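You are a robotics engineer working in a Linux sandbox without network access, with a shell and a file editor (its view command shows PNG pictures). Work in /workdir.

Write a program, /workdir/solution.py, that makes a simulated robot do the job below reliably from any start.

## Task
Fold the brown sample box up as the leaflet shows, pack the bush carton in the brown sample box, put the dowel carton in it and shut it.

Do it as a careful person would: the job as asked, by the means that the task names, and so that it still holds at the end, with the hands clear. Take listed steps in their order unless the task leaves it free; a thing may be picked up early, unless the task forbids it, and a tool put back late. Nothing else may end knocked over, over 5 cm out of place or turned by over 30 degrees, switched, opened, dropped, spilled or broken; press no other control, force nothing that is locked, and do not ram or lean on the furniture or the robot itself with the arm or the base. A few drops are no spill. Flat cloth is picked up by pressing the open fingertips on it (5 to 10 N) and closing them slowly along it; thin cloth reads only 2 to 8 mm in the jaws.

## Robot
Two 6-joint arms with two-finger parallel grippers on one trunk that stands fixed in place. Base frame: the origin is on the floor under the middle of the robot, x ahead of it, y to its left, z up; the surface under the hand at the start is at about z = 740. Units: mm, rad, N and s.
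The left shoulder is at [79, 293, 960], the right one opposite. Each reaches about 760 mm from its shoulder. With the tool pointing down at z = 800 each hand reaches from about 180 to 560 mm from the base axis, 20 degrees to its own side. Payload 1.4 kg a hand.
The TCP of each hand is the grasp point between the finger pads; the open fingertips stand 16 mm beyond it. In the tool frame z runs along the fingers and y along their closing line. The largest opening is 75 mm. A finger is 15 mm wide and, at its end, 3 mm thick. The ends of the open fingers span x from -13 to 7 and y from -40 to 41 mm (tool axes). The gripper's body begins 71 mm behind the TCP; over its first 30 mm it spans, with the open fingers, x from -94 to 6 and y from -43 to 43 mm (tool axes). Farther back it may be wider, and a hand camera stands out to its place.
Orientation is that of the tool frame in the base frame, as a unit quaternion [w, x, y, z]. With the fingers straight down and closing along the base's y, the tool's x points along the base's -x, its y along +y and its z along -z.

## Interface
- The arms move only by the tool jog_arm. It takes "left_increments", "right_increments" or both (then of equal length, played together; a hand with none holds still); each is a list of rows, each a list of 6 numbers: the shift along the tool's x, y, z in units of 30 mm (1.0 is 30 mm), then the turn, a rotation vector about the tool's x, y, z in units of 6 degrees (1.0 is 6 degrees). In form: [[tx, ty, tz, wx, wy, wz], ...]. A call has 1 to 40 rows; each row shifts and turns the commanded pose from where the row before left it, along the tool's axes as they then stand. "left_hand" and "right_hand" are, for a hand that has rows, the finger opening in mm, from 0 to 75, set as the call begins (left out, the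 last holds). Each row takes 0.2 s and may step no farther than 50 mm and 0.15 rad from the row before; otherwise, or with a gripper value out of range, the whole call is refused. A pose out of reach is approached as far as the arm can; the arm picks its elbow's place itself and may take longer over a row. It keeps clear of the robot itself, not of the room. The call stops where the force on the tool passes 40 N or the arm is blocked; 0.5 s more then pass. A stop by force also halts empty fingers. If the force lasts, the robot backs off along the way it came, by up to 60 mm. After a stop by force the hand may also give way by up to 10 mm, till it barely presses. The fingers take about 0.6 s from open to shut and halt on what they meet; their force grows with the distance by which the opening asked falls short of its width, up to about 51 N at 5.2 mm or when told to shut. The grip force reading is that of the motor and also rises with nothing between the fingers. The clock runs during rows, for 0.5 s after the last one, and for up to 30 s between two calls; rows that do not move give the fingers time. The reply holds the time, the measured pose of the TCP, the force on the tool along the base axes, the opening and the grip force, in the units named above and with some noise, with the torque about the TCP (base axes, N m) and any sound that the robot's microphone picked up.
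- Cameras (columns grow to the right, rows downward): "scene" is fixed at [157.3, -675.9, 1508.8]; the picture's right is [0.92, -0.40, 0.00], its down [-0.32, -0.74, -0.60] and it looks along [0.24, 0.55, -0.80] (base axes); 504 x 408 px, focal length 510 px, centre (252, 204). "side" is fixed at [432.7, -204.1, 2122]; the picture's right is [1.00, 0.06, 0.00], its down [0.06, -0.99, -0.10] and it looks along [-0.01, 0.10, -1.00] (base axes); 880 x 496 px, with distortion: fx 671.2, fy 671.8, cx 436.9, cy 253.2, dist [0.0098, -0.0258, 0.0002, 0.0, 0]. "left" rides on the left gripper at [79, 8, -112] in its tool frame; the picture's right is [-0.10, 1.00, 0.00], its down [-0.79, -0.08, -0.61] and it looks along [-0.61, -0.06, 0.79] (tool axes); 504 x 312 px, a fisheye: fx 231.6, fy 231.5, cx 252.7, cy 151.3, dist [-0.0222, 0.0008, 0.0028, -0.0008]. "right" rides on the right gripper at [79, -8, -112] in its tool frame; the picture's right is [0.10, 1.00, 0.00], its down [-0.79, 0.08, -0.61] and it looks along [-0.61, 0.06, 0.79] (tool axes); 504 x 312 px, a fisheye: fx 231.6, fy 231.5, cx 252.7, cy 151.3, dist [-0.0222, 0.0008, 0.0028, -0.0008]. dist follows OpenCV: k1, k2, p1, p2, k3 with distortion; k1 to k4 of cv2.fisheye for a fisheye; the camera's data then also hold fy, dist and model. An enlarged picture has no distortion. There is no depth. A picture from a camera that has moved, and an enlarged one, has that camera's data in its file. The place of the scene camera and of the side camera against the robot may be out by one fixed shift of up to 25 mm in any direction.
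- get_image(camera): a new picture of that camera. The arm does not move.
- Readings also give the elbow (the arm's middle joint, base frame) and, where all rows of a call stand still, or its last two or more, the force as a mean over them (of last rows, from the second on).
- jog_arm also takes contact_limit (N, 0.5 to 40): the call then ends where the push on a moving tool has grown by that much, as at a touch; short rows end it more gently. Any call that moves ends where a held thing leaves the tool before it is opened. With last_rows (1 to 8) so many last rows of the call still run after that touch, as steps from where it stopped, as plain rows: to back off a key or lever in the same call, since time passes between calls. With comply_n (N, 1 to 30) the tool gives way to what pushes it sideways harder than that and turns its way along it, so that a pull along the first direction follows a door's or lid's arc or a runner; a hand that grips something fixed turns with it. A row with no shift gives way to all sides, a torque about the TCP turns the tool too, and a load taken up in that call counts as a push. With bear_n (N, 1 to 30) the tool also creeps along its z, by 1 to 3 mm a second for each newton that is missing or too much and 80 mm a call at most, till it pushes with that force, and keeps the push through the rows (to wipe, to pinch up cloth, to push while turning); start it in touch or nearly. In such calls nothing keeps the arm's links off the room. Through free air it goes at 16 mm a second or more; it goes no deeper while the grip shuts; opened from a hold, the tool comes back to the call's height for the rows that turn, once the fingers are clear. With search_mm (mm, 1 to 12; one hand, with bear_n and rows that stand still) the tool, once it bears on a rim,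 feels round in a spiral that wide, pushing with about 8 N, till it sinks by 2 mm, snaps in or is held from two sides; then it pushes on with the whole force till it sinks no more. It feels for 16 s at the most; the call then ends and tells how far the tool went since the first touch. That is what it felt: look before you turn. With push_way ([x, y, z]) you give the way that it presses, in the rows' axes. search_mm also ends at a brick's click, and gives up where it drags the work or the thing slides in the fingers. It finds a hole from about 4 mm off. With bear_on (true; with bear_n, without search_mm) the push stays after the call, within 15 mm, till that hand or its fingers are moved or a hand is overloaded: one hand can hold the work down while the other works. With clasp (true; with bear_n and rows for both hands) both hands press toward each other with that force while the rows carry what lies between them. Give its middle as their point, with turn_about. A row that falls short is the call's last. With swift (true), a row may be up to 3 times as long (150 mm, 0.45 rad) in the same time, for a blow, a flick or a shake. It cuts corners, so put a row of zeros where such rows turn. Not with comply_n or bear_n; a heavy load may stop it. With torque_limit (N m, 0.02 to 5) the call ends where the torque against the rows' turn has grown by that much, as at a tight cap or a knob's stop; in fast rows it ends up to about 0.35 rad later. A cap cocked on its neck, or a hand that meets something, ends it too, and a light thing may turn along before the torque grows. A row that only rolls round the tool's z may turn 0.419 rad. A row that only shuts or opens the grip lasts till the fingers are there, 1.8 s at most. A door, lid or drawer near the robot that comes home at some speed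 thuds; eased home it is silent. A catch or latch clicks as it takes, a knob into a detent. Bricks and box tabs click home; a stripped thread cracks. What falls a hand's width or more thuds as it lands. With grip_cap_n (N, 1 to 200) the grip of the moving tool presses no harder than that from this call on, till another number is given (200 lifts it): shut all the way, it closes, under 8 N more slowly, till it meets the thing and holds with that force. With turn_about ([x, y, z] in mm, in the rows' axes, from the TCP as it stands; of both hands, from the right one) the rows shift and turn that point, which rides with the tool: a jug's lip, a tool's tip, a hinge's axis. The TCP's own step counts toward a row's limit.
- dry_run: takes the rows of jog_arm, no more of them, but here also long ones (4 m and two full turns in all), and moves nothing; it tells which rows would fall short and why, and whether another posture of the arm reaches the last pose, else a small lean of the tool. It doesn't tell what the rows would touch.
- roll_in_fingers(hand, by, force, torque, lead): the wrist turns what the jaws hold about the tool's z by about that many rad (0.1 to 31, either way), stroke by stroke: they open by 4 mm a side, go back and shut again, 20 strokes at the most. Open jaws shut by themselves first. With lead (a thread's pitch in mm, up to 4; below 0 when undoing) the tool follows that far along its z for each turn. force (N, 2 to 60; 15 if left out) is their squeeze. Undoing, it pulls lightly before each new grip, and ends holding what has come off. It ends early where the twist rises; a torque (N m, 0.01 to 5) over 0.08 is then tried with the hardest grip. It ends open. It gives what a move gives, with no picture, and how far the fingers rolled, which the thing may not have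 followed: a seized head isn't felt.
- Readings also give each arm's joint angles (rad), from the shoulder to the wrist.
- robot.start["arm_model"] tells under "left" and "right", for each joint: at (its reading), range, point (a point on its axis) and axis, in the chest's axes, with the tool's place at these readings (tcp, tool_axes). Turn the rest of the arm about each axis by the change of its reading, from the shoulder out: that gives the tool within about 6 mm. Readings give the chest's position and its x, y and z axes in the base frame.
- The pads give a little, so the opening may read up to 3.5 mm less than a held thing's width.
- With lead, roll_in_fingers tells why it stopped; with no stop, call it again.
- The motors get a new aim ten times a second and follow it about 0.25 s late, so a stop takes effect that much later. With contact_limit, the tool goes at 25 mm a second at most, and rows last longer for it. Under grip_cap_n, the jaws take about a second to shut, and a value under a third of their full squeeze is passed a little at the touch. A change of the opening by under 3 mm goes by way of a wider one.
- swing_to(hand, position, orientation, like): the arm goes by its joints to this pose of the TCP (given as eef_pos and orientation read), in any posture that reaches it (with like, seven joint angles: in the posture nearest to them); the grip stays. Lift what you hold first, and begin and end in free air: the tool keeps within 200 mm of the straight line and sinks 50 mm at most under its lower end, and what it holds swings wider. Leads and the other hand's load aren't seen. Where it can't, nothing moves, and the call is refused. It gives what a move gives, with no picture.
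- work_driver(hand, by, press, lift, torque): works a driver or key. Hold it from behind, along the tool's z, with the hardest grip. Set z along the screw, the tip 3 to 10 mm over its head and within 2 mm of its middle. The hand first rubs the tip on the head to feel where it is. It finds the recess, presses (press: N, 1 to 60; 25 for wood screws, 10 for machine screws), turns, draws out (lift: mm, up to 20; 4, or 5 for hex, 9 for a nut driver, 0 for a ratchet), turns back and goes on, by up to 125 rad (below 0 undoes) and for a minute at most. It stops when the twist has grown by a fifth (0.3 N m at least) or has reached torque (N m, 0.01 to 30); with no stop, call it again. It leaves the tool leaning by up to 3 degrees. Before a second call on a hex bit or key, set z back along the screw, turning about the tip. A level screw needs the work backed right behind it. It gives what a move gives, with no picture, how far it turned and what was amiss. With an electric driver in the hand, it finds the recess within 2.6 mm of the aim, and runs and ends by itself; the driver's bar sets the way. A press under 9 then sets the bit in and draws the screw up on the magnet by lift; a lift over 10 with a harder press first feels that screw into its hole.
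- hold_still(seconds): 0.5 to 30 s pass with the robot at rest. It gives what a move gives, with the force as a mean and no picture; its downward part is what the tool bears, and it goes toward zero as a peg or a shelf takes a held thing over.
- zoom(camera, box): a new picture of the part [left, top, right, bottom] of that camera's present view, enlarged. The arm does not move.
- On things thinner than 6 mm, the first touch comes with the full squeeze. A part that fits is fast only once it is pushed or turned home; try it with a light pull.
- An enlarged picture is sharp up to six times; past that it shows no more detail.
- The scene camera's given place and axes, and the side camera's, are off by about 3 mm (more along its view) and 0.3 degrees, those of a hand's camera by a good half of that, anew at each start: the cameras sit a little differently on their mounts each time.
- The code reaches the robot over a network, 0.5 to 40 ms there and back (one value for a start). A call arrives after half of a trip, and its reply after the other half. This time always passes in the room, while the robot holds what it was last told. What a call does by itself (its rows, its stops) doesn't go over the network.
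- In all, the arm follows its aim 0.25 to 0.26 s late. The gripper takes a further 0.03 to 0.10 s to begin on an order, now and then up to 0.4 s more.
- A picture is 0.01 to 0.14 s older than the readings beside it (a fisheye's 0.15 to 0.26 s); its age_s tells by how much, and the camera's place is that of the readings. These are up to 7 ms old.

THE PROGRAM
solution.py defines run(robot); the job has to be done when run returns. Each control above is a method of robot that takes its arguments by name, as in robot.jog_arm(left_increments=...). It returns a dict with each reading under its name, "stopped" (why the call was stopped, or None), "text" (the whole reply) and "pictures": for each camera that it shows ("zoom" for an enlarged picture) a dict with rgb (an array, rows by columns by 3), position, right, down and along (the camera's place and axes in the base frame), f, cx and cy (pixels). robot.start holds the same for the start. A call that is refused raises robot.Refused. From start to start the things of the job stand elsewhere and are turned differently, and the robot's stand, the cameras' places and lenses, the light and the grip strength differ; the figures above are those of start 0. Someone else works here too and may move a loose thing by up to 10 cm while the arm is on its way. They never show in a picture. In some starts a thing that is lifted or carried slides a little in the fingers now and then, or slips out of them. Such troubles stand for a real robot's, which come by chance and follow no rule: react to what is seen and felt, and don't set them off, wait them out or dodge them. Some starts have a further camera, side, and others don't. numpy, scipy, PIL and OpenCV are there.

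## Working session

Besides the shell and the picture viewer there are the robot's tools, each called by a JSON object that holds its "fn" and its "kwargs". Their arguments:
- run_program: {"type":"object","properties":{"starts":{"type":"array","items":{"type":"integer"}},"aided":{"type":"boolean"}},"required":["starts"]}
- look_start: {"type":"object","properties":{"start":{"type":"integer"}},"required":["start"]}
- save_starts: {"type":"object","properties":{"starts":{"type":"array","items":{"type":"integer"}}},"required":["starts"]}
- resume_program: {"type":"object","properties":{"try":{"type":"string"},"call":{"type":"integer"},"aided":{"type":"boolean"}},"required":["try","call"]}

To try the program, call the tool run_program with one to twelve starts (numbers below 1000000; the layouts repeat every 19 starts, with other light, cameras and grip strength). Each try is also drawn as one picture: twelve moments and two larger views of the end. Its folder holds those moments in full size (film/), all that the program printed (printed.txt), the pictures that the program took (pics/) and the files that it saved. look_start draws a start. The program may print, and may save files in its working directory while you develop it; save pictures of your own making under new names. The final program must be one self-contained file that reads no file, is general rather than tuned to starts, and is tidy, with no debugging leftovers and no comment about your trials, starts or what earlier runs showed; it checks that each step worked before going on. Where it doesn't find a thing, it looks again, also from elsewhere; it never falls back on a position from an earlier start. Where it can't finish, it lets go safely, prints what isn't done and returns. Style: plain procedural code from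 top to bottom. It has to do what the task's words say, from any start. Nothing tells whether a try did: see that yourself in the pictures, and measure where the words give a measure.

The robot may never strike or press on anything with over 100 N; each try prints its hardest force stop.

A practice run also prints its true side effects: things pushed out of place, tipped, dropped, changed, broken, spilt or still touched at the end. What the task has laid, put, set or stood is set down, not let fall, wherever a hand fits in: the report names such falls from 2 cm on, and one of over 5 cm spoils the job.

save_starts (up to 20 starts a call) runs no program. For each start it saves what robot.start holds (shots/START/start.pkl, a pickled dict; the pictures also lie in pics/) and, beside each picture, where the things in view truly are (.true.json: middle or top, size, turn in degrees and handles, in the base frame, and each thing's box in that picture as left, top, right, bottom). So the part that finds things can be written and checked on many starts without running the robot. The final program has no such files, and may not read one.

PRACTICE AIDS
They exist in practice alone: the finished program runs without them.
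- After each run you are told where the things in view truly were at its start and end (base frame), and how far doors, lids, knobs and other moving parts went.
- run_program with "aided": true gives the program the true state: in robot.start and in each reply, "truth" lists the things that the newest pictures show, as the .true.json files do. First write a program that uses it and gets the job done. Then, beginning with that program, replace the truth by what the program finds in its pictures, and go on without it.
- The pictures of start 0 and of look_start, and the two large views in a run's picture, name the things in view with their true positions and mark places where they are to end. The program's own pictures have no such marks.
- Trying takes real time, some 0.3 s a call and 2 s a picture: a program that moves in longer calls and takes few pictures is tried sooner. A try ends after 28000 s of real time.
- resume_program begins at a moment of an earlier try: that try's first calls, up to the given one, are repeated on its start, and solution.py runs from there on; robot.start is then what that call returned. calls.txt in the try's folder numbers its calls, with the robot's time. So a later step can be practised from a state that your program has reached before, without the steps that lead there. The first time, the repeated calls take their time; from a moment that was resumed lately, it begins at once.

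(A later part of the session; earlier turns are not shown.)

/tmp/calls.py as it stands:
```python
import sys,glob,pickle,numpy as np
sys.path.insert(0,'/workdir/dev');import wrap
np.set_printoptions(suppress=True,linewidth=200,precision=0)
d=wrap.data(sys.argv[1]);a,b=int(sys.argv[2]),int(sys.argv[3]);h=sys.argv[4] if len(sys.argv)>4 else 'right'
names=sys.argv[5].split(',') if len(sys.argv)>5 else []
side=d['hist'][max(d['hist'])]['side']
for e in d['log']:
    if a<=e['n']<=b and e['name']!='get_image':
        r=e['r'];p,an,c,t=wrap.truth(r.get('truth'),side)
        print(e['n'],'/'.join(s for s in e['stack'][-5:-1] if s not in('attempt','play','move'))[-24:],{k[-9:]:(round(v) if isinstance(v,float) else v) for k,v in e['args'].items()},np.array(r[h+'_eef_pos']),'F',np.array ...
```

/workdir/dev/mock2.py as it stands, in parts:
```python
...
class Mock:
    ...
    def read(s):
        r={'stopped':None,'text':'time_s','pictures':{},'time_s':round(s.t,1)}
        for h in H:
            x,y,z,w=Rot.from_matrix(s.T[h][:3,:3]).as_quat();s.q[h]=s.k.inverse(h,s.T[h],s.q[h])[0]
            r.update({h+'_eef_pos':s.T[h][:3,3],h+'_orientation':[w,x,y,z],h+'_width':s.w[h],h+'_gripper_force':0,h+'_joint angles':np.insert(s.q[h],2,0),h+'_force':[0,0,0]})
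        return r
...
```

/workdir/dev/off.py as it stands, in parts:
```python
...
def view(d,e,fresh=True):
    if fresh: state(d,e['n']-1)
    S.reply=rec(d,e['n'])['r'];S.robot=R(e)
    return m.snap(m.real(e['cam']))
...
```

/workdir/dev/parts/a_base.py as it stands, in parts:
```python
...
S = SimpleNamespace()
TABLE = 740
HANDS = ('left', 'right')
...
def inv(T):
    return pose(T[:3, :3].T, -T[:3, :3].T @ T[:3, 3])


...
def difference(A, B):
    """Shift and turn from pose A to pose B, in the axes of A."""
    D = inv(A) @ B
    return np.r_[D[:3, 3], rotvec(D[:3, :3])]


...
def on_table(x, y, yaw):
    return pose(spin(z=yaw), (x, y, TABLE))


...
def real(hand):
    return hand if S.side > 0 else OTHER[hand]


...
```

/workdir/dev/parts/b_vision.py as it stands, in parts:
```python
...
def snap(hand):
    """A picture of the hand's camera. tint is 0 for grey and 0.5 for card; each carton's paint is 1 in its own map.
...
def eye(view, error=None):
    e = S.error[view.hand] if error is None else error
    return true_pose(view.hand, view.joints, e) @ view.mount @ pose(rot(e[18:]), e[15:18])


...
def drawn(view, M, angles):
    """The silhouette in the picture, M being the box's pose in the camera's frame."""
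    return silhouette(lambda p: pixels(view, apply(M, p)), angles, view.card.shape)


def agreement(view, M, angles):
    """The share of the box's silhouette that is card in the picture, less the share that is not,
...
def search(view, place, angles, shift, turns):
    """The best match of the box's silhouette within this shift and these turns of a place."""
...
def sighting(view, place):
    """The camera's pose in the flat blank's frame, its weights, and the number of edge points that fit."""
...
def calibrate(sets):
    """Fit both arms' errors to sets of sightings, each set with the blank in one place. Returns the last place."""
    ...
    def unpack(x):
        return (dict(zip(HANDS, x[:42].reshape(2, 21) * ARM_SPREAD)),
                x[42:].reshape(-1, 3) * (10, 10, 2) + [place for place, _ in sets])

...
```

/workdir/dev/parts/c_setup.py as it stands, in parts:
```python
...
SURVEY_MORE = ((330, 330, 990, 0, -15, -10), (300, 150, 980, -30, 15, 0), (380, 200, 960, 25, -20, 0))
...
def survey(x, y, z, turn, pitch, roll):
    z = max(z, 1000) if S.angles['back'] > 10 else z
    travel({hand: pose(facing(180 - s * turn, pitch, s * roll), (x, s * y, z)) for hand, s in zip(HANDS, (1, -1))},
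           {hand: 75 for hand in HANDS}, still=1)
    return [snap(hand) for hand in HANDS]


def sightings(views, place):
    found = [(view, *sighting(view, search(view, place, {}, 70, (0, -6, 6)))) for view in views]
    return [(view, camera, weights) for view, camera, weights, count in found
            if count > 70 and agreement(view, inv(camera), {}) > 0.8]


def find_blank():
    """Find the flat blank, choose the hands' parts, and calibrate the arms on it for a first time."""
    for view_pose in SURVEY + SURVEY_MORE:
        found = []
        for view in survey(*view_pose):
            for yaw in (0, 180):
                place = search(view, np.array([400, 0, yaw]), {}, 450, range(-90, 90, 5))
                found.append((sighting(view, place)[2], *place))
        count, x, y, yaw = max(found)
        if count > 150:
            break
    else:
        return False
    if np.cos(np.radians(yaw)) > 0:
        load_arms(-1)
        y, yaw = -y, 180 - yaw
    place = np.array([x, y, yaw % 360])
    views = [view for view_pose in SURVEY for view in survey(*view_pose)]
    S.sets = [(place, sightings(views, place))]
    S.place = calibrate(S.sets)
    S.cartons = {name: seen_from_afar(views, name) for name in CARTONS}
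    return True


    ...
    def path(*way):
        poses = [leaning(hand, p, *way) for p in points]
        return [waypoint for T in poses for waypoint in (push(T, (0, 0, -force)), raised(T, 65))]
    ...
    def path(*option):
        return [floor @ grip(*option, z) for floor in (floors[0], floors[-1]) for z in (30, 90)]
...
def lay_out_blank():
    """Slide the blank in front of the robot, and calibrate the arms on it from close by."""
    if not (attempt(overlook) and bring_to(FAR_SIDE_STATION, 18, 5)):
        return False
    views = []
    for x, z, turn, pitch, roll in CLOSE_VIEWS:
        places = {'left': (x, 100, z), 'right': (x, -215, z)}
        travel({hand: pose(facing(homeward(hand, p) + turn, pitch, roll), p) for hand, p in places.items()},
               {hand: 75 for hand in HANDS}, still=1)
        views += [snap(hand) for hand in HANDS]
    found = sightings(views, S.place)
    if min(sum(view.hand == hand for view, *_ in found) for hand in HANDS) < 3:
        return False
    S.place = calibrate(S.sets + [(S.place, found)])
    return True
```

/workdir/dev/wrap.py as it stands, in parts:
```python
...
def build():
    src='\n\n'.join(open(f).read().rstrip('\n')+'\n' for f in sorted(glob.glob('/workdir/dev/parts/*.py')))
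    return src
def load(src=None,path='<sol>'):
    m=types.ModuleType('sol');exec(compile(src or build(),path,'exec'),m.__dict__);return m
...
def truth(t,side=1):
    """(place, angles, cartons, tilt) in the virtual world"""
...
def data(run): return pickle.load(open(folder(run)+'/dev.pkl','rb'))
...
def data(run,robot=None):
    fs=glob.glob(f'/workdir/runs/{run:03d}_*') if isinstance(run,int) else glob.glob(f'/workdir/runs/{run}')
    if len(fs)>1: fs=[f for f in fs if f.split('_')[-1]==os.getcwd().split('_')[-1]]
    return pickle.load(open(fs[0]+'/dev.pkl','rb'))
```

View /workdir/runs/095_start112/film.png

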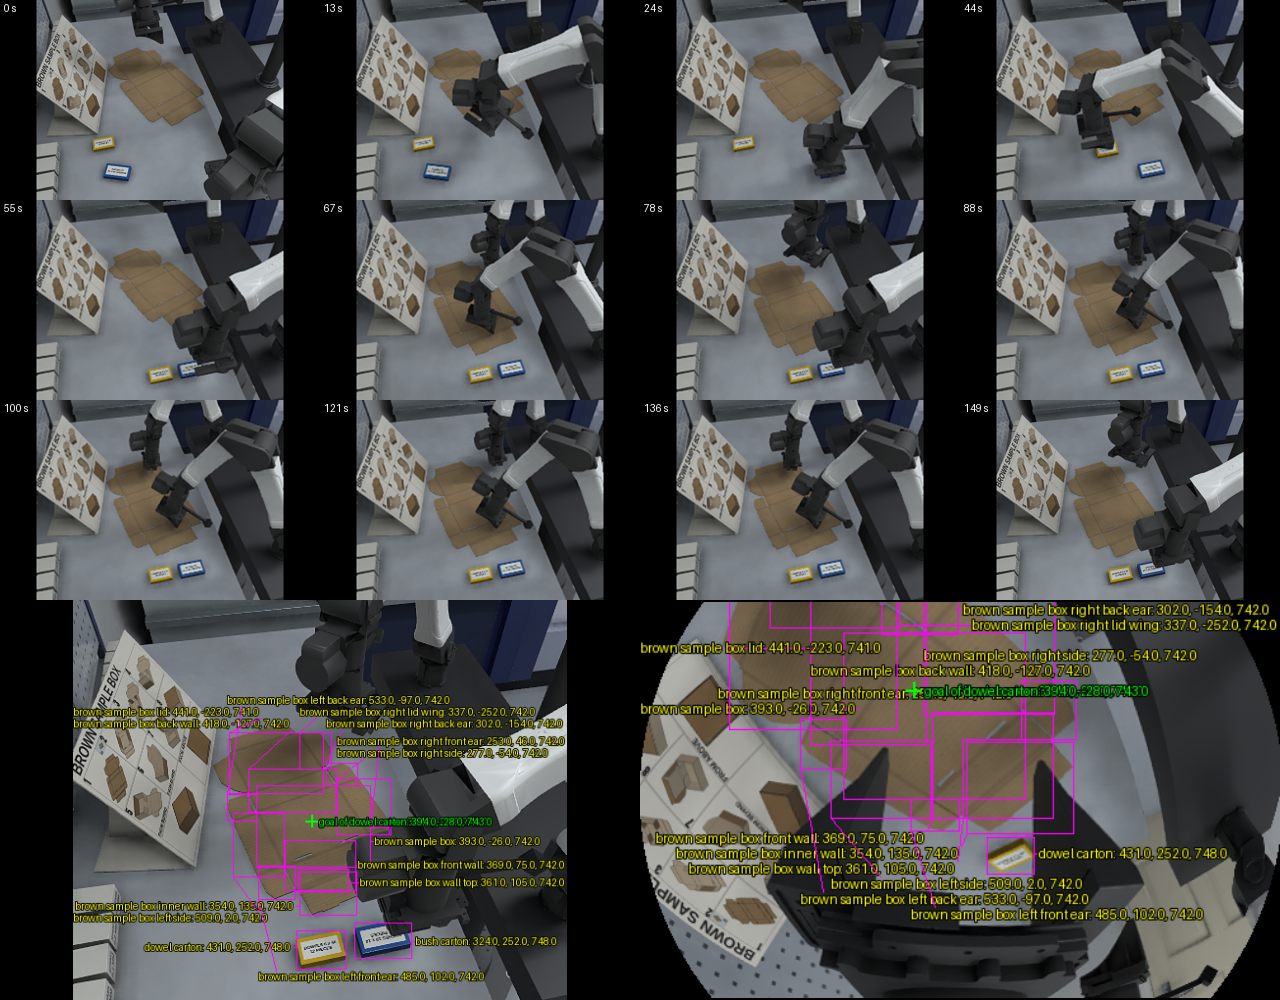

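```bash
cd /workdir; cat dev/parts/b_vision.py
```

```text
# ---------------------------------------------------------------- seeing

def snap(hand):
    """A picture of the hand's camera. tint is 0 for grey and 0.5 for card; each carton's paint is 1 in its own map.
    card is 1 on card, -1 on the table, and 0 on what may hide the box: dark things and the cartons."""
    lens = S.robot.get_image(camera=real(hand))['pictures'][real(hand)]
    rgb = cv2.GaussianBlur(lens['rgb'].astype('f4'), (0, 0), 0.7) + 6
    hues, light = np.log(rgb) @ np.float32([[1, -0.6], [0, 1], [-1, -0.4]]), rgb.mean(-1)
    tint, yellow = cv2.split(hues - S.grey.setdefault(real(hand), np.median(hues[light > np.median(light)], 0)))
    bright = light > 0.5 * np.percentile(light, 85)
    paint = {'bush': -tint / 0.8, 'dowel': np.minimum(yellow / 0.28, tint)}
    card = ((abs(tint - 0.52) < 0.27) & (yellow < 0.08)).astype('f4') - (bright & (abs(tint + 0.05) < 0.25))
    for image in paint.values():
        for contour in cv2.findContours(np.uint8(image > 0.6), cv2.RETR_EXTERNAL, cv2.CHAIN_APPROX_SIMPLE)[0]:
            hull = cv2.convexHull(contour)
            if 200 < cv2.contourArea(hull) < 20000:
                cv2.polylines(cv2.fillConvexPoly(card, hull, 0), [hull], True, 0, 5)
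    u, _, vt = np.linalg.svd(np.array([lens['right'], lens['down'], lens['along']]).T)
    mount = inv(read_pose(hand)) @ np.diag([1, S.side, 1, 1]) @ pose(u @ vt, lens['position'])
    return SimpleNamespace(hand=hand, lens=lens, tint=tint, card=card, paint=paint, mount=mount,
                           joints=read_joints(hand))


def eye(view, error=None):
    e = S.error[view.hand] if error is None else error
    return true_pose(view.hand, view.joints, e) @ view.mount @ pose(rot(e[18:]), e[15:18])


def pixels(view, points):
    """Where points, given in the camera's frame, lie in its fisheye picture."""
    lens = view.lens
    r = np.hypot(points[..., 0], points[..., 1]) + 1e-9
    t = np.arctan2(r, points[..., 2])
    scale = t * np.polyval([*lens['dist'][::-1], 1], np.minimum(t * t, 2.5)) / r
    return points[..., :2] * scale[..., None] * (lens['f'], lens['fy']) + (lens['cx'] - 0.5, lens['cy'] - 0.5)


def sample(image, places):
    return cv2.remap(image, places.astype('f4'), None, cv2.INTER_LINEAR)


def onto_table(camera, points):
    """Where the rays from the camera through these points meet the table."""
    c = camera[:3, 3]
    return c[:2] + (points[..., :2] - c[:2]) * (c[2] - TABLE) / np.maximum(c[2] - points[..., 2:], 5)


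def plan_view(view, image, centre, size, cell):
    """The picture as it falls on a square of the table; rows run along y."""
    ticks = (np.arange(size) - size // 2) * cell
    x, y = np.meshgrid(centre[0] + ticks, centre[1] + ticks)
    return sample(image, pixels(view, apply(inv(eye(view)), np.stack([x, y, np.full(x.shape, TABLE)], -1))))


def rim(name):
    """Points along a panel's outline, in the middle of the card, and the outward direction at each."""
    points, outward = [], []
    outline = PANELS[name][3]
    for a, b in zip(outline, np.roll(outline, -1, 0)):
        n = int(np.ceil(np.linalg.norm(b - a) / 5))
        points += [(*p, 1.5) for p in np.linspace(a, b, n, endpoint=False)]
        outward += [(0, 0, 0)] + [np.r_[b[1] - a[1], a[0] - b[0], 0] / np.linalg.norm(b - a)] * (n - 1)
    return np.array(points), np.array(outward)


RIMS = {name: rim(name) for name in PANELS}


def silhouette(project, angles, shape):
    """The box drawn with a function that takes points of the box frame to pixels."""
    mask = np.zeros(shape, 'f4')
    frames = panel_frames(angles)
    for name, (points, _) in RIMS.items():
        for face in project(apply(frames[name], points + [[(0, 0, -1.5)], [(0, 0, 1.5)]])):
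            cv2.fillPoly(mask, [np.round(np.clip(face, -2000, 2000) * 8).astype('i4')], 1, shift=3)
    return mask


def drawn(view, M, angles):
    """The silhouette in the picture, M being the box's pose in the camera's frame."""
    return silhouette(lambda p: pixels(view, apply(M, p)), angles, view.card.shape)


def agreement(view, M, angles):
    """The share of the box's silhouette that is card in the picture, less the share that is not,
    and less the card that juts out of it."""
    mask = np.uint8(drawn(view, M, angles))
    card = cv2.morphologyEx(np.uint8(view.card > 0.5), cv2.MORPH_OPEN, np.ones((3, 3)))
    patches = cv2.connectedComponents(card | mask)[1]
    jutting = np.isin(patches, np.unique(patches[mask > 0])) & (card > cv2.dilate(mask, np.ones((7, 7))))
    inside = view.card[mask > 0]
    return (inside.sum() - 1.5 * jutting.sum()) / (abs(inside).sum() + 200)


def search(view, place, angles, shift, turns):
    """The best match of the box's silhouette within this shift and these turns of a place."""
    cell, half, reach = 5, 75, int(shift / 5)
    seen = plan_view(view, view.card, place, 2 * (half + reach) + 1, cell)
    camera, found = eye(view), []
    for turn in turns:
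        box = on_table(place[0], place[1], place[2] + turn)
        mask = silhouette(lambda p: (onto_table(camera, apply(box, p)) - place[:2]) / cell + half, angles,
                          (2 * half + 1,) * 2)
        scores = cv2.matchTemplate(seen, 2 * mask - cv2.dilate(mask, np.ones((11, 11))), cv2.TM_CCORR)
        _, score, _, spot = cv2.minMaxLoc(scores)
        found.append((score, *(place[:2] + (np.array(spot) - reach) * cell), place[2] + turn))
    return np.array(max(found)[1:])


def find_edges(view, M, angles, reach):
    """For each panel: points of its outline, where the picture shows them, and the edge's normal there."""
    mask, frames, edges = drawn(view, M, angles), panel_frames(angles), {}
    steps = np.arange(-reach - 3, reach + 3.01, 0.5)
    for name, (points, outward) in RIMS.items():
        def place(p):
            return pixels(view, apply(M @ frames[name], p))
        middle = place(points)
        normal = (place(points + np.cross(outward, (0, 0, 1))) - middle)[:, ::-1] * (1, -1)
        normal *= np.sign(((place(points + outward) - middle) * normal).sum(1, keepdims=True))
        normal /= np.linalg.norm(normal, axis=1, keepdims=True) + 1e-9
        face = np.sign(((place(points + (0, 0, 1)) - middle) * normal).sum(1, keepdims=True))
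        points = points + face * (0, 0, 1.5)
        line = place(points)[:, None] + normal[:, None] * steps[:, None]
        tint, card, model = (sample(image, line) for image in (view.tint, view.card, mask))
        drop = (tint[:, 3:-9] - tint[:, 9:-3]) * ((card[:, :-12] > 0.5) & (card[:, 12:] < -0.5))
        weight = (drop * np.exp(-(steps[6:-6] / reach) ** 2 / 2))
        weight = drop ** 2 * (abs(np.arange(drop.shape[1]) - weight.argmax(1)[:, None]) <= 2)
        offset = weight @ steps[6:-6] / (weight.sum(1) + 1e-9)
        free = (model[:, (steps >= 2) & (steps <= 5)].max(1) < 0.5) & outward.any(1)
        good = free & (drop.max(1) > 0.2) & (abs(offset) < reach - 0.5)
        if good.any():
            edges[name] = points[good], (place(points) + normal * offset[:, None])[good], normal[good]
    return edges


def fit_edges(view, model, spread, reaches):
    """Fit the unknowns of model(x) -> (box in the camera's frame, angles) to the edges in the picture."""
    x = np.zeros(len(spread))
    for reach in reaches:
        edges = find_edges(view, *model(x * spread), reach)

        def misses(x):
            M, angles = model(x * spread)
            frames = panel_frames(angles)
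            return np.concatenate([((pixels(view, apply(M @ frames[name], p)) - seen) * normal).sum(1)
                                   for name, (p, seen, normal) in edges.items()] + [x])
        fit = least_squares(misses, x, loss='soft_l1', f_scale=reach / 8, max_nfev=8)
        x = fit.x
    count = (abs(fit.fun[:-len(x)]) < 1).sum()
    covariance = np.linalg.inv(fit.jac.T @ fit.jac + np.eye(len(x))) * np.outer(spread, spread)
    return x * spread, covariance, count


def sighting(view, place):
    """The camera's pose in the flat blank's frame, its weights, and the number of edge points that fit."""
    rough = inv(on_table(*place)) @ eye(view)

    def model(x):
        return inv(rough @ pose(rot(x[3:]), x[:3])), {}
    x, covariance, count = fit_edges(view, model, np.array([25, 25, 25, 0.07, 0.07, 0.07]), (16, 10, 6, 3, 3))
    covariance += np.diag([0.4] * 3 + [0.002] * 3) ** 2
    return inv(model(x)[0]), np.linalg.cholesky(np.linalg.inv(covariance)).T, count


def calibrate(sets):
    """Fit both arms' errors to sets of sightings, each set with the blank in one place. Returns the last place."""
    middle = {hand: solve(hand, pose(facing(180), (350, y, 800)), S.joints[hand])[0]
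              for hand, y in zip(HANDS, (200, -200))}

    def unpack(x):
        return (dict(zip(HANDS, x[:42].reshape(2, 21) * ARM_SPREAD)),
                x[42:].reshape(-1, 3) * (10, 10, 2) + [place for place, _ in sets])

    def misses(x):
        errors, places = unpack(x)
        parts = [x[:42], x[42:] / 5]
        for hand, q in middle.items():
            parts.append((true_pose(hand, q, errors[hand]) - forward(hand, q)[0])[:3, 3] / (4, 6, 3))
        for place, (_, sightings) in zip(places, sets):
            parts += [weights @ difference(on_table(*place) @ camera, eye(view, errors[view.hand]))
                      for view, camera, weights in sightings]
        return np.concatenate(parts)
    fit = least_squares(misses, np.zeros(42 + 3 * len(sets)), max_nfev=10)
    fit = least_squares(misses, fit.x, loss='soft_l1', f_scale=2, max_nfev=6)
    S.error, places = unpack(fit.x)
    for hand in HANDS:
        S.goal[hand] = push(true_pose(hand, S.joints[hand]))
    return places[-1]


def measure_box(view, angles, unsure, shift, turns):
    """Fit the box's place and hinge angles to a picture, beginning with these angles. Also gives the agreement."""
    place, camera, expected, angles = search(view, S.place, angles, shift, turns), eye(view), angles, dict(angles)
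    M = inv(camera) @ on_table(*place)
    for name in unsure:
        def score(a):
            return (drawn(view, M, {**angles, name: a}) * view.card).sum() - 3 * abs(a - expected[name])
        angles[name] = max([angles[name], *range(0, 112, 6)], key=score)
    names = [name for name in PANELS if angles[name] or name in unsure]
    spread = np.r_[[0.4] * 3, [0.003] * 3, 15, 15, 4, [8 if name in unsure else 1.5 for name in names]]

    def model(x):
        return (inv(camera @ pose(rot(x[3:6]), x[:3])) @ on_table(*place + x[6:9]),
                {**angles, **{name: angles[name] + d for name, d in zip(names, x[9:])}})
    x, _, count = fit_edges(view, model, spread, (10, 6, 3))
    return agreement(view, *model(x)) if count >= 40 else 0, place + x[6:9], model(x)[1]


def look(hand, *unsure):
    """Find the box from where the hand is. The angles of the panels named may be far from what is expected.
    A picture that does not fit at once is taken again, since the arm may not have been at rest."""
    near, wide = (25, (0, -3, 3)), (130, range(-36, 37, 4))
    if S.angles['tipped'] and 'back' not in unsure:
        unsure += ('back',)
    fits = [measure_box(snap(hand), S.angles, unsure, *near)]
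    if fits[0][0] < 0.88:
        wait(0.5)
        view = snap(hand)
        fits = [measure_box(view, S.angles, unsure, *scope) for scope in (near, wide)]
        if S.angles['tipped']:
            fits.append(measure_box(view, {**S.angles, 'tipped': False}, unsure, *wide))
    if unsure and max(fit[0] for fit in fits) < 0.88:
        fits += [measure_box(view, {**S.angles, **dict(zip(unsure, guess))}, unsure, 130, range(-12, 13, 4))
                 for guess in product((0, 30, 60, 90), repeat=min(2, len(unsure)))]
    score, place, angles = max(fits, key=lambda fit: fit[0])
    if score > 0.82:
        S.place = place
        S.angles.update({name: angles[name] for name in (*unsure, 'tipped')})
    return score > 0.82


def find_carton(view, name, centre, radius, misfit):
    """The carton's place on the table within this radius of a point, or None. misfit is an angle of view."""
    cell, camera = radius / 120, eye(view)
    paint = plan_view(view, view.paint[name], centre, 241, cell)
    blobs = [cv2.morphologyEx(np.uint8(paint > level), cv2.MORPH_CLOSE, np.ones((5, 5))) for level in (0.36, 0.18)]
    corners = (np.indices((2, 2, 2)).reshape(3, -1).T - (0.5, 0.5, 0)) * CARTONS[name]
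    turns = np.linspace(0, 2 * np.pi, 36, endpoint=False)
    directions = np.array([np.cos(turns), np.sin(turns)])
    found = []
    for contour in [c for blob in blobs for c in cv2.findContours(blob, cv2.RETR_EXTERNAL, cv2.CHAIN_APPROX_NONE)[0]]:
        if 800 < cv2.contourArea(cv2.convexHull(contour)) * cell ** 2 < 12000:
            points = (contour[:, 0] - 120) * cell + centre[:2]
            extent = (points @ directions).max(0) + cell / 3

            def misses(place):
                return (onto_table(camera, apply(on_table(*place), corners)) @ directions).max(0) - extent
            for yaw in (0, 60, 120):
                fit = least_squares(misses, (*points.mean(0), yaw), loss='soft_l1', max_nfev=15)
                distance = np.linalg.norm((*fit.x[:2], TABLE) - camera[:3, 3])
                if fit.x[0] > 220:
                    found.append(((fit.fun.std() + abs(fit.fun.mean()) / 2) / distance, *fit.x))
    return np.array(min(found)[1:]) if found and min(found)[0] < misfit else None
```

```bash
cd /workdir; python3 - <<'E'
import sys;sys.path.insert(0,'/workdir/dev');import wrap,numpy as np,glob
np.set_printoptions(suppress=True,linewidth=220,precision=3)
for run in ['095_start112','095_start115','095_start116']:
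    d=wrap.data(run);h=d['hist'][13]
    print(run,[(v.hand,int((w>0).sum()) if hasattr(w,'sum') else w) for v,c,w in h['sets'][0][1]],h['place'])
    for k,e in h['error'].items(): print(' ',k,e[:9])
    h=d['hist'][max(d['hist'])]
    for k,e in h['error'].items(): print('  end',k,e[:9])
E
ls runs/095_start112/pics | head -20; ls runs/094_start112/pics | head -20
```

```text
095_start112 [('left', 14), ('right', 12), ('left', 13), ('right', 14), ('left', 14), ('right', 11)] [ 343.072 -154.669  202.638]
  left [ 0.01   0.006 -0.004 -0.031  0.001 -0.037 -4.116  2.591  3.352]
  right [  0.028  -0.107  -0.058   0.193  -0.022   0.086  15.895  -9.801 -67.786]
  end left [ 0.01   0.006 -0.004 -0.031  0.001 -0.037 -4.116  2.591  3.352]
  end right [  0.028  -0.107  -0.058   0.193  -0.022   0.086  15.895  -9.801 -67.786]
095_start115 [('left', 14), ('right', 11), ('left', 15), ('right', 11), ('left', 14), ('right', 12)] [ 444.499 -341.296  163.899]
  left [ 0.002 -0.003 -0.005  0.001  0.024  0.008 -2.572  0.482 -0.162]
  right [ 0.    -0.008 -0.004 -0.007  0.022  0.034 -4.795 -1.727 -2.339]
  end left [ 0.006 -0.016 -0.005  0.011  0.026  0.012 -0.691  0.193 -4.694]
  end right [ 0.009 -0.006 -0.009 -0.003  0.026  0.042 -5.671 -3.124 -3.999]
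095_start116 [('left', 14), ('right', 14), ('left', 15), ('right', 12), ('left', 14), ('right', 12)] [ 292.663 -170.68   202.602]
  left [-0.009  0.005 -0.005  0.016 -0.023 -0.037  2.367 -2.203  0.288]
  right [ -0.011  -0.003  -0.012  -0.066  -0.026   0.075 -19.293  -7.403   0.512]
  end left [-0.012  0.002 -0.007  0.017 -0.022 -0.037  2.971 -2.362 -1.231]
  end right [ -0.009  -0.004  -0.014  -0.07   -0.028   0.075 -20.428  -9.716  -0.14 ]
000_left.json
000_left.png
000_right.json
000_right.png
000_scene.json
000_scene.png
000_side.json
000_side.png
002_left.json
002_left.png
003_right.json
003_right.png
005_left.json
005_left.png
006_right.json
006_right.png
009_left.json
009_left.png
010_right.json
010_right.png
000_left.json
000_left.png
000_right.json
000_right.png
000_scene.json
000_scene.png
000_side.json
000_side.png
002_left.json
002_left.png
003_right.json
003_right.png
005_left.json
005_left.png
006_right.json
006_right.png
009_left.json
009_left.png
010_right.json
010_right.png
```

```bash
cd /workdir; cat > /tmp/cal.py <<'E'
import sys;sys.path.insert(0,'/workdir/dev');import wrap,numpy as np,glob,cv2,copy
np.set_printoptions(suppress=True,linewidth=220,precision=3)
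m=wrap.load();S=m.S
run=sys.argv[1]
d=wrap.data(run);h=d['hist'][13];vars(S).update(copy.deepcopy(h))
place,found=h['sets'][0]
tp=wrap.truth(d['log'][11]['r']['truth'],S.side)[0];print('place',place,'true',tp)
ims=[]
for v,c,w in found:
    Z=np.zeros(21)
    dd=m.difference(m.on_table(*tp)@c,m.eye(v,Z));de=m.difference(m.on_table(*h['place'])@c,m.eye(v))
    S.error={k:Z for k in m.HANDS}
    cnt=m.sighting(v,m.search(v,place,{},70,(0,-6,6)))[2]
    S.error=h['error']
    print(v.hand,'raw',dd[:3].round(0),np.degrees(dd[3:]).round(1),'res',(w@de).round(1),'n',cnt,'agr',round(m.agreement(v,m.inv(c),{}),3),'age',v.lens.get('age_s'))
    im=v.lens['rgb'][...,::-1].copy();mask=np.uint8(m.drawn(v,m.inv(c),{}))
    cv2.drawContours(im,cv2.findContours(mask,cv2.RETR_EXTERNAL,cv2.CHAIN_APPROX_NONE)[0],-1,(0,255,0),1);ims.append(im)
cv2.imwrite('/tmp/cal.png',np.vstack([np.hstack(ims[0::2]),np.hstack(ims[1::2])]))
E
python3 /tmp/cal.py 095_start116; python3 /tmp/cal.py 095_start112
```

```text
place [ 305 -155  205] true [ 293.6   -165.     202.525]
left raw [-8. -5.  7.] [-1.2  1.6 -0.6] res [ 0.3 -0.9  0.6  0.1 -1.2 -0. ] n 220 agr 0.972 age 0.187
right raw [-9.  9.  5.] [ 4.1  0.8 -5.7] res [-0.1 -0.6  0.1  0.1 -0.4 -0.3] n 202 agr 0.974 age 0.223
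left raw [-10.  -6.   5.] [-1.9  1.7 -1.4] res [ 0.   0.6  0.5 -0.6  0.1 -0.8] n 144 agr 0.969 age 0.199
right raw [-15.  -0.   9.] [ 3.5  1.7 -6.2] res [-0.1  0.2  0.4 -0.3  0.4  0.2] n 149 agr 0.963 age 0.225
left raw [-8. -1.  7.] [ 0.1  1.9 -0.4] res [-0.3  0.1 -0.2 -0.5 -0.2 -0.7] n 168 agr 0.961 age 0.2
right raw [-12.   6.   1.] [ 4.5  3.  -1.7] res [ 0.4  0.1 -0.2 -0.3 -0.1 -0. ] n 130 agr 0.981 age 0.202
place [ 345 -145  205] true [ 345.8   -151.8    204.062]
left raw [-4.  3.  4.] [ 1.4  0.9 -0.9] res [-0.5 -1.3 -0.2 -0.4 -0.5 -0.1] n 283 agr 0.972 age 0.22
right raw [ 10. -15.  -0.] [-6.2  0.7 -1.1] res [  1.7  -7.   -3.4 -15.   -2.6   4.2] n 247 agr 0.975 age 0.223
left raw [-3. -3.  7.] [ 0.9  0.7 -0.8] res [-0.3  0.1  1.4 -0.8  0.2  0.5] n 166 agr 0.97 age 0.204
right raw [-53. 105.  64.] [ 8.3 11.2 -2.1] res [-0.9 -1.8 41.  36.9 19.  -2.1] n 110 agr 0.88 age 0.217
left raw [-0.  3.  2.] [ 1.2  0.3 -2.4] res [ 0.3  0.2 -0.8 -0.6  0.4 -0.5] n 214 agr 0.962 age 0.21
right raw [11. -8.  6.] [-3.7 -1.8 -5.6] res [-0.8 -1.2  0.3 -1.3 -0.8 -7.1] n 145 agr 0.986 age 0.233
```

View /tmp/cal.png

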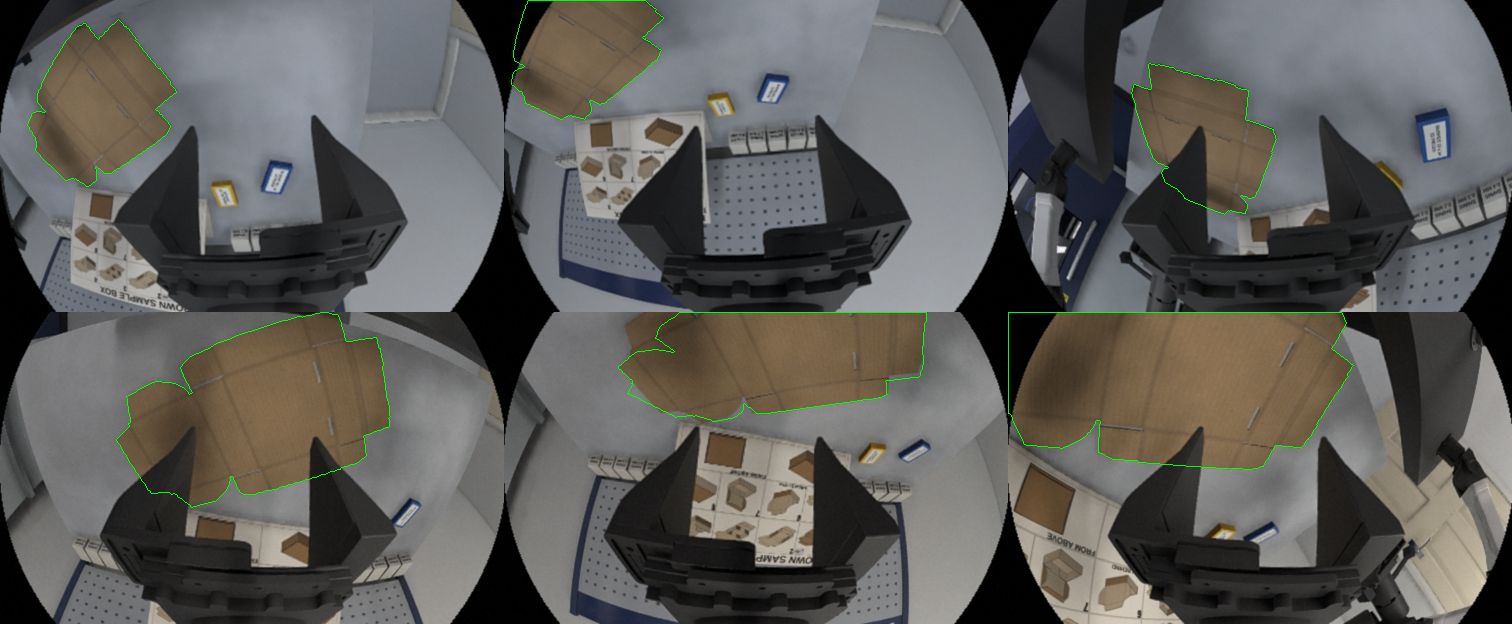

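```bash
cd /workdir; ls -d runs/*/dev.pkl | wc -l; nproc; cat > /tmp/cal2.py <<'E'
import sys;sys.path.insert(0,'/workdir/dev');import wrap,numpy as np,glob,cv2,copy,pickle
from multiprocessing import Pool
np.set_printoptions(suppress=True,linewidth=220,precision=1)
def one(f):
    cv2.setNumThreads(1)
    m=wrap.load();S=m.S
    try:
        d=pickle.load(open(f,'rb'))
        if 'park_cartons' not in d['marks'] or d['marks'].get('find_blank')!=0 or d['log'][0]['n']!=1: return None
        h=d['hist'][d['marks']['park_cartons']];vars(S).update(copy.deepcopy(h))
        place,found=h['sets'][0];out=[]
        for v,c,w in found:
            de=m.difference(m.on_table(*h['place'])@c,m.eye(v));d0=m.difference(m.on_table(*h['place'])@c,m.eye(v,np.zeros(21)))
            out.append((v.hand[0],m.agreement(v,m.inv(c),{}),np.linalg.norm(w@de),np.linalg.norm(d0[:3])))
        return f.split('/')[-2],out
    except Exception as e: return f.split('/')[-2],repr(e)
fs=[f for f in sorted(glob.glob('/workdir/runs/*/dev.pkl')) if int(f.split('/')[-2][:3])>=70]
R=[r for r in Pool(4).map(one,fs) if r]
good=[r for r in R if not isinstance(r[1],str)];print(len(R),len(good),[r for r in R if isinstance(r[1],str)][:2])
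A=np.array([o[1:] for r in good for o in r[1]])
print('agr pct',np.percentile(A[:,0],[0,1,2,5,10,50]).round(3).tolist());print('res pct',np.percentile(A[:,1],[50,90,95,99,100]));print('raw pct',np.percentile(A[:,2],[50,90,95,99,100]))
for n,o in good:
    if len(o)<6 or min(x[1] for x in o)<0.93 or max(x[2] for x in o)>5: print(n,' '.join(f'{h}{a:.2f}/{r:.0f}/{w:.0f}' for h,a,r,w in o))
E
OMP_NUM_THREADS=1 python3 /tmp/cal2.py
```

```text
113
2
74 73 [('081_start3', "EOFError('Ran out of input')")]
agr pct [0.817, 0.879, 0.906, 0.945, 0.955, 0.972]
res pct [ 1.2  1.8  2.1  5.7 58.4]
raw pct [  8.   12.3  13.4  15.5 159.3]
070_start11 l0.96/2/6 r0.97/1/7 l0.95/1/3 r0.97/1/6 l0.91/1/6 r0.98/1/6
074_start1 l0.95/1/6 r0.97/2/9 l0.94/1/8 r0.98/1/8 l0.88/1/8 r0.98/1/9
074_start17 l0.97/1/8 r0.97/7/17 l0.97/1/10 r0.82/48/159 l0.96/1/7 r0.99/3/16
080_start30 l0.96/2/6 r0.97/1/9 l0.95/2/4 r0.97/1/7 l0.92/1/6 r0.98/1/9
087_start58 l0.95/2/7 r0.97/2/7 l0.94/2/9 r0.98/1/8 l0.87/1/6 r0.98/1/9
087_start68 l0.96/3/9 r0.97/1/10 l0.95/1/7 r0.97/1/10 l0.91/2/8 r0.98/1/10
088_start68 l0.96/2/9 r0.97/1/10 l0.95/1/5 r0.97/1/10 l0.91/1/8 r0.98/1/9
088_start74 l0.97/1/8 r0.98/1/13 l0.97/1/8 l0.96/1/6 r0.99/1/13
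088_start77 l0.95/1/7 r0.97/1/4 l0.95/2/11 r0.98/1/3 l0.89/2/7 r0.98/1/5
093_start102 l0.96/2/10 r0.97/1/6 l0.95/1/8 r0.97/1/6 l0.91/1/6 r0.98/1/8
093_start106 l0.96/2/7 r0.97/1/6 l0.95/1/5 r0.97/1/6 l0.90/1/6 r0.98/1/5
093_start96 l0.95/1/3 r0.97/1/6 l0.94/2/7 r0.97/1/7 l0.86/1/6 r0.98/1/9
095_start112 l0.97/2/6 r0.98/18/15 l0.97/2/8 r0.88/58/137 l0.96/1/6 r0.99/7/13
095_start115 l0.95/1/4 r0.97/1/5 l0.94/1/7 r0.98/1/4 l0.87/1/5 r0.98/2/5
```

```bash
cd /workdir/dev; python3 - <<'E'
import re
p='parts/b_vision.py';s=open(p).read()
s=s.replace('''    """Fit both arms' errors to sets of sightings, each set with the blank in one place. Returns the last place."""
''','''    """Fit both arms' errors to sets of sightings, each set with the blank in one place. Returns the last place.
    A sighting that contradicts the others is left out."""
''')
s=s.replace('''    S.error, places = unpack(fit.x)
    for hand in HANDS:
''','''    everything = [seen for _, sightings in sets for seen in sightings]
    misfits = np.linalg.norm(fit.fun.reshape(-1, 3)[-2 * len(everything):].reshape(-1, 6), axis=1)
    if misfits.max() > 12:
        worst = everything[misfits.argmax()]
        return calibrate([(place, [seen for seen in sightings if seen is not worst]) for place, sightings in sets])
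    S.error, places = unpack(fit.x)
    for hand in HANDS:
''').replace("fit.fun.reshape(-1, 3)[-2 * len(everything):].reshape(-1, 6)","fit.fun[-6 * len(everything):].reshape(-1, 6)")
open(p,'w').write(s)
p='parts/c_setup.py';s=open(p).read()
s=s.replace('''def sightings(views, place):
    found = [(view, *sighting(view, search(view, place, {}, 70, (0, -6, 6)))) for view in views]
    return [(view, camera, weights) for view, camera, weights, count in found
            if count > 70 and agreement(view, inv(camera), {}) > 0.8]
''','''def sightings(views, place):
    """The views to which the flat blank fits well, with the camera about as high as the arm tells."""
    found = [(view, *sighting(view, search(view, place, {}, 70, (0, -6, 6)))) for view in views]
    return [(view, camera, weights) for view, camera, weights, count in found
            if count > 70 and agreement(view, inv(camera), {}) > 0.8 and abs(TABLE + camera[2, 3] - eye(view)[2, 3]) < 25]


def fewest(found):
    """The number of sightings of the hand that has fewer."""
    return min(sum(view.hand == hand for view, *_ in found) for hand in HANDS)
''').replace('''    return [(view, camera, weights) for view, camera, weights, count in found
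            if count > 70 and agreement(view, inv(camera), {}) > 0.8 and abs(TABLE + camera[2, 3] - eye(view)[2, 3]) < 25]
''','''    return [(view, camera, weights) for view, camera, weights, count in found if count > 70
            and agreement(view, inv(camera), {}) > 0.8 and abs(TABLE + camera[2, 3] - eye(view)[2, 3]) < 25]
''')
s=s.replace('''    S.sets = [(place, sightings(views, place))]
    S.place = calibrate(S.sets)
''','''    found = sightings(views, place)
    for view_pose in SURVEY_MORE:
        if fewest(found) < 3:
            found += sightings(survey(*view_pose), place)
    S.sets = [(place, found)]
    S.place = calibrate(S.sets)
''')
s=s.replace('''    if min(sum(view.hand == hand for view, *_ in found) for hand in HANDS) < 3:
''','''    if fewest(found) < 3:
''')
open(p,'w').write(s)
E
diff -r parts keep/parts_093; cat > /tmp/cal3.py <<'E'
import sys;sys.path.insert(0,'/workdir/dev');import wrap,numpy as np,glob,cv2,copy,pickle,types
from multiprocessing import Pool
np.set_printoptions(suppress=True,linewidth=220,precision=1)
def one(f):
    cv2.setNumThreads(1)
    m=wrap.load();S=m.S
    try:
        d=pickle.load(open(f,'rb'))
        if 'fold_sides' not in d['marks'] or d['marks'].get('find_blank')!=0 or d['log'][0]['n']!=1: return None
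        ps=[p for p in d['pics'] if p['stack'][-2:]==['lay_out_blank','snap']]
        h=d['hist'][ps[0]['n']-1];vars(S).update(copy.deepcopy(h));views=[]
        for p in ps:
            S.reply=[e for e in d['log'] if e['n']<p['n'] and e['name']=='jog_arm'][-1]['r']
            S.robot=types.SimpleNamespace(get_image=lambda camera:{'pictures':{camera:p['pic']}})
            views.append(m.snap(m.real(p['cam'])))
        raw=[(v,*m.sighting(v,m.search(v,S.place,{},70,(0,-6,6)))) for v in views]
        old=[(v,c,w) for v,c,w,n in raw if n>70 and m.agreement(v,m.inv(c),{})>0.8]
        dz=[740+c[2,3]-m.eye(v)[2,3] for v,c,w in old]
        dz0=[740+c[2,3]-m.eye(v,np.zeros(21))[2,3] for v,c,w in S.sets[0][1]]
        calls=[0];cal=m.calibrate
        def c2(s): calls[0]+=1;return cal(s)
        m.calibrate=c2
        pl=m.calibrate(S.sets+[(S.place,old)])
        res=[np.linalg.norm(w@m.difference(m.on_table(*pl)@c,m.eye(v))) for v,c,w in old]
        tp=wrap.truth([e for e in d['log'] if e['n']==ps[-1]['n']][0]['r']['truth'],S.side)[0]
        return f.split('/')[-2],len(old),m.fewest(old),np.array(dz0),np.array(dz),np.array(res),calls[0],pl-tp
    except EOFError: return None
fs=[f for f in sorted(glob.glob('/workdir/runs/*/dev.pkl')) if int(f.split('/')[-2][:3])>=74]
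for r in Pool(2).imap(one,fs):
    if r: print(r[0],'n',r[1],r[2],'dz0 %.0f dz %.0f res %.0f'%tuple(abs(x).max() for x in r[3:6]),'fits',r[6],r[7],flush=True)
E
OMP_NUM_THREADS=1 timeout 560 python3 /tmp/cal3.py > /tmp/cal3.txt; wc -l /tmp/cal3.txt; awk '$3<12 || $6>10 || $8>6 || $10>5 || $12>1' /tmp/cal3.txt
```

```text
diff -r parts/b_vision.py keep/parts_093/b_vision.py
166,167c166
<     """Fit both arms' errors to sets of sightings, each set with the blank in one place. Returns the last place.
<     A sighting that contradicts the others is left out."""
---
>     """Fit both arms' errors to sets of sightings, each set with the blank in one place. Returns the last place."""
186,190d184
<     everything = [seen for _, sightings in sets for seen in sightings]
<     misfits = np.linalg.norm(fit.fun[-6 * len(everything):].reshape(-1, 6), axis=1)
<     if misfits.max() > 12:
<         worst = everything[misfits.argmax()]
<         return calibrate([(place, [seen for seen in sightings if seen is not worst]) for place, sightings in sets])
diff -r parts/c_setup.py keep/parts_093/c_setup.py
62d61
<     """The views to which the flat blank fits well, with the camera about as high as the arm tells."""
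64,70c63,64
<     return [(view, camera, weights) for view, camera, weights, count in found if count > 70
<             and agreement(view, inv(camera), {}) > 0.8 and abs(TABLE + camera[2, 3] - eye(view)[2, 3]) < 25]
< 
< 
< def fewest(found):
<     """The number of sightings of the hand that has fewer."""
<     return min(sum(view.hand == hand for view, *_ in found) for hand in HANDS)
---
>     return [(view, camera, weights) for view, camera, weights, count in found
>             if count > 70 and agreement(view, inv(camera), {}) > 0.8]
91,95c85
<     found = sightings(views, place)
<     for view_pose in SURVEY_MORE:
<         if fewest(found) < 3:
<             found += sightings(survey(*view_pose), place)
<     S.sets = [(place, found)]
---
>     S.sets = [(place, sightings(views, place))]
423c413
<     if fewest(found) < 3:
---
>     if min(sum(view.hand == hand for view, *_ in found) for hand in HANDS) < 3:
62 /tmp/cal3.txt
074_start17 n 12 6 dz0 104 dz 12 res 7 fits 2 [-0.3  4.2  0. ]
074_start2 n 12 6 dz0 12 dz 4 res 4 fits 1 [ 1.3 -5.3  0.2]
087_start69 n 12 6 dz0 11 dz 1 res 4 fits 1 [-1.5  1.   0.1]
```

```bash
cd /workdir; python3 /tmp/calls.py 095_start116 458 468 right "far wing,near wing"; grep -E "^4[56][0-9] " runs/095_start116/notes.txt; grep -E "^61[0-9] " runs/093_start99/notes.txt
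```

```text
459 raise_panel/rest/travel {'ncrements': 1} [357. -73. 999.] F [-2. -2. -0.] w 75.1 g 0.0 near wing 0 
460 glance/travel {'ncrements': 13, 'ight_hand': 75, 'rip_cap_n': 200} [ 254. -240.  847.] F [1. 0. 0.] w 75.1 g 0.0 far wing 89 near wing 0 
462 lift/travel {'ncrements': 1, 'ight_hand': 56, 'rip_cap_n': 200} [ 273. -245.  832.] F [-3. -0.  0.] w 55.9 g 0.0 far wing 89 near wing 0 
463 raise_panel/lift {'ncrements': 6} [ 275. -245.  766.] F [-1.  0.  3.] w 55.9 g 0.1 far wing 89 near wing 0 
464 raise_panel/lift {'ncrements': 5} [ 272. -245.  758.] F [-3. -1. 10.] w 55.9 g 0.1 far wing 89 near wing 0 
465 raise_panel/lift {'ncrements': 7} [ 272. -246.  758.] F [-3. -0. 22.] w 55.9 g 0.0 far wing 89 near wing 0 
466 ase_lid/raise_panel/lift {'ncrements': 1, 'ight_hand': 48} [ 272. -248.  760.] F [-2. -1.  0.] w 52.4 g 0.0 far wing 89 near wing 0 stopped in row 1 (right hand): the force on the tool passed 
467 raise_panel/retreat {'ncrements': 2} [ 272. -247.  760.] F [ 0. -0.  0.] w 52.4 g 0.0 far wing 89 near wing 0 
468 _lid/raise_panel/retreat {'ncrements': 1, 'ight_hand': 60, 'rip_cap_n': 200} [ 272. -245.  759.] F [ 1. -1. -0.] w 60.2 g 0.1 far wing 89 near wing 0 
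458 t852 look r  [389 -26 178]  d[-1.6 -3.   0.4] nbear 93/87 tilt36 T
461 t856 look r  [392 -28 177]  d[ 1.7 -6.  -0.3] nbear 93/87 nwing -3/0 tilt36 T
610 t1126 look r  [376  -7 177]  d[-0.8  2.8 -0.1] nbear 92/88 tilt36 T
613 t1130 look r  [376 -12 177]  d[-0.7 -2.6  0.1] nbear 92/88 flap 0/1 tilt36 T
```

```bash
cd /workdir; cat > /tmp/cal4.py <<'E'
import sys;sys.path.insert(0,'/workdir/dev');import wrap,numpy as np,copy
np.set_printoptions(suppress=True,linewidth=220,precision=3)
for run in ('095_start112','074_start17'):
    m=wrap.load();S=m.S;d=wrap.data(run);h=d['hist'][d['marks']['park_cartons']];vars(S).update(copy.deepcopy(h))
    place,old=h['sets'][0];tp=wrap.truth(d['log'][11]['r']['truth'],S.side)[0]
    S.error={k:np.zeros(21) for k in m.HANDS}
    new=m.sightings([v for v,_,_ in old],place);print(run,'kept by the height check',len(new),'of',len(old))
    for name,f in (('height check',new),('rejection alone',old)):
        S.error={k:np.zeros(21) for k in m.HANDS}
        p=m.calibrate([(place,f)]);print(' ',name,(p-tp).round(1),S.error['right'][:9])
E
python3 /tmp/cal4.py; cd dev; python3 -c "import wrap;open('/workdir/solution.py','w').write(wrap.build())"; cd ..; python3 -m py_compile solution.py && awk 'length>120' solution.py | wc -l; cp solution.py dev/keep/solution_096.py; cp -r dev/parts dev/keep/parts_096
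```

```text
095_start112 kept by the height check 5 of 6
  height check [-1.3  2.9 -0.5] [-0.002 -0.003 -0.001  0.11  -0.031  0.025 24.218 -3.274 -7.716]
  rejection alone [-1.3  2.9 -0.5] [-0.002 -0.003 -0.001  0.11  -0.031  0.025 24.218 -3.274 -7.716]
074_start17 kept by the height check 5 of 6
  height check [-0.4  3.1 -0.5] [-0.006 -0.003 -0.001  0.109 -0.03   0.019 23.524 -1.813 -5.912]
  rejection alone [-0.4  3.1 -0.5] [-0.006 -0.003 -0.001  0.109 -0.03   0.019 23.524 -1.813 -5.912]
0
```

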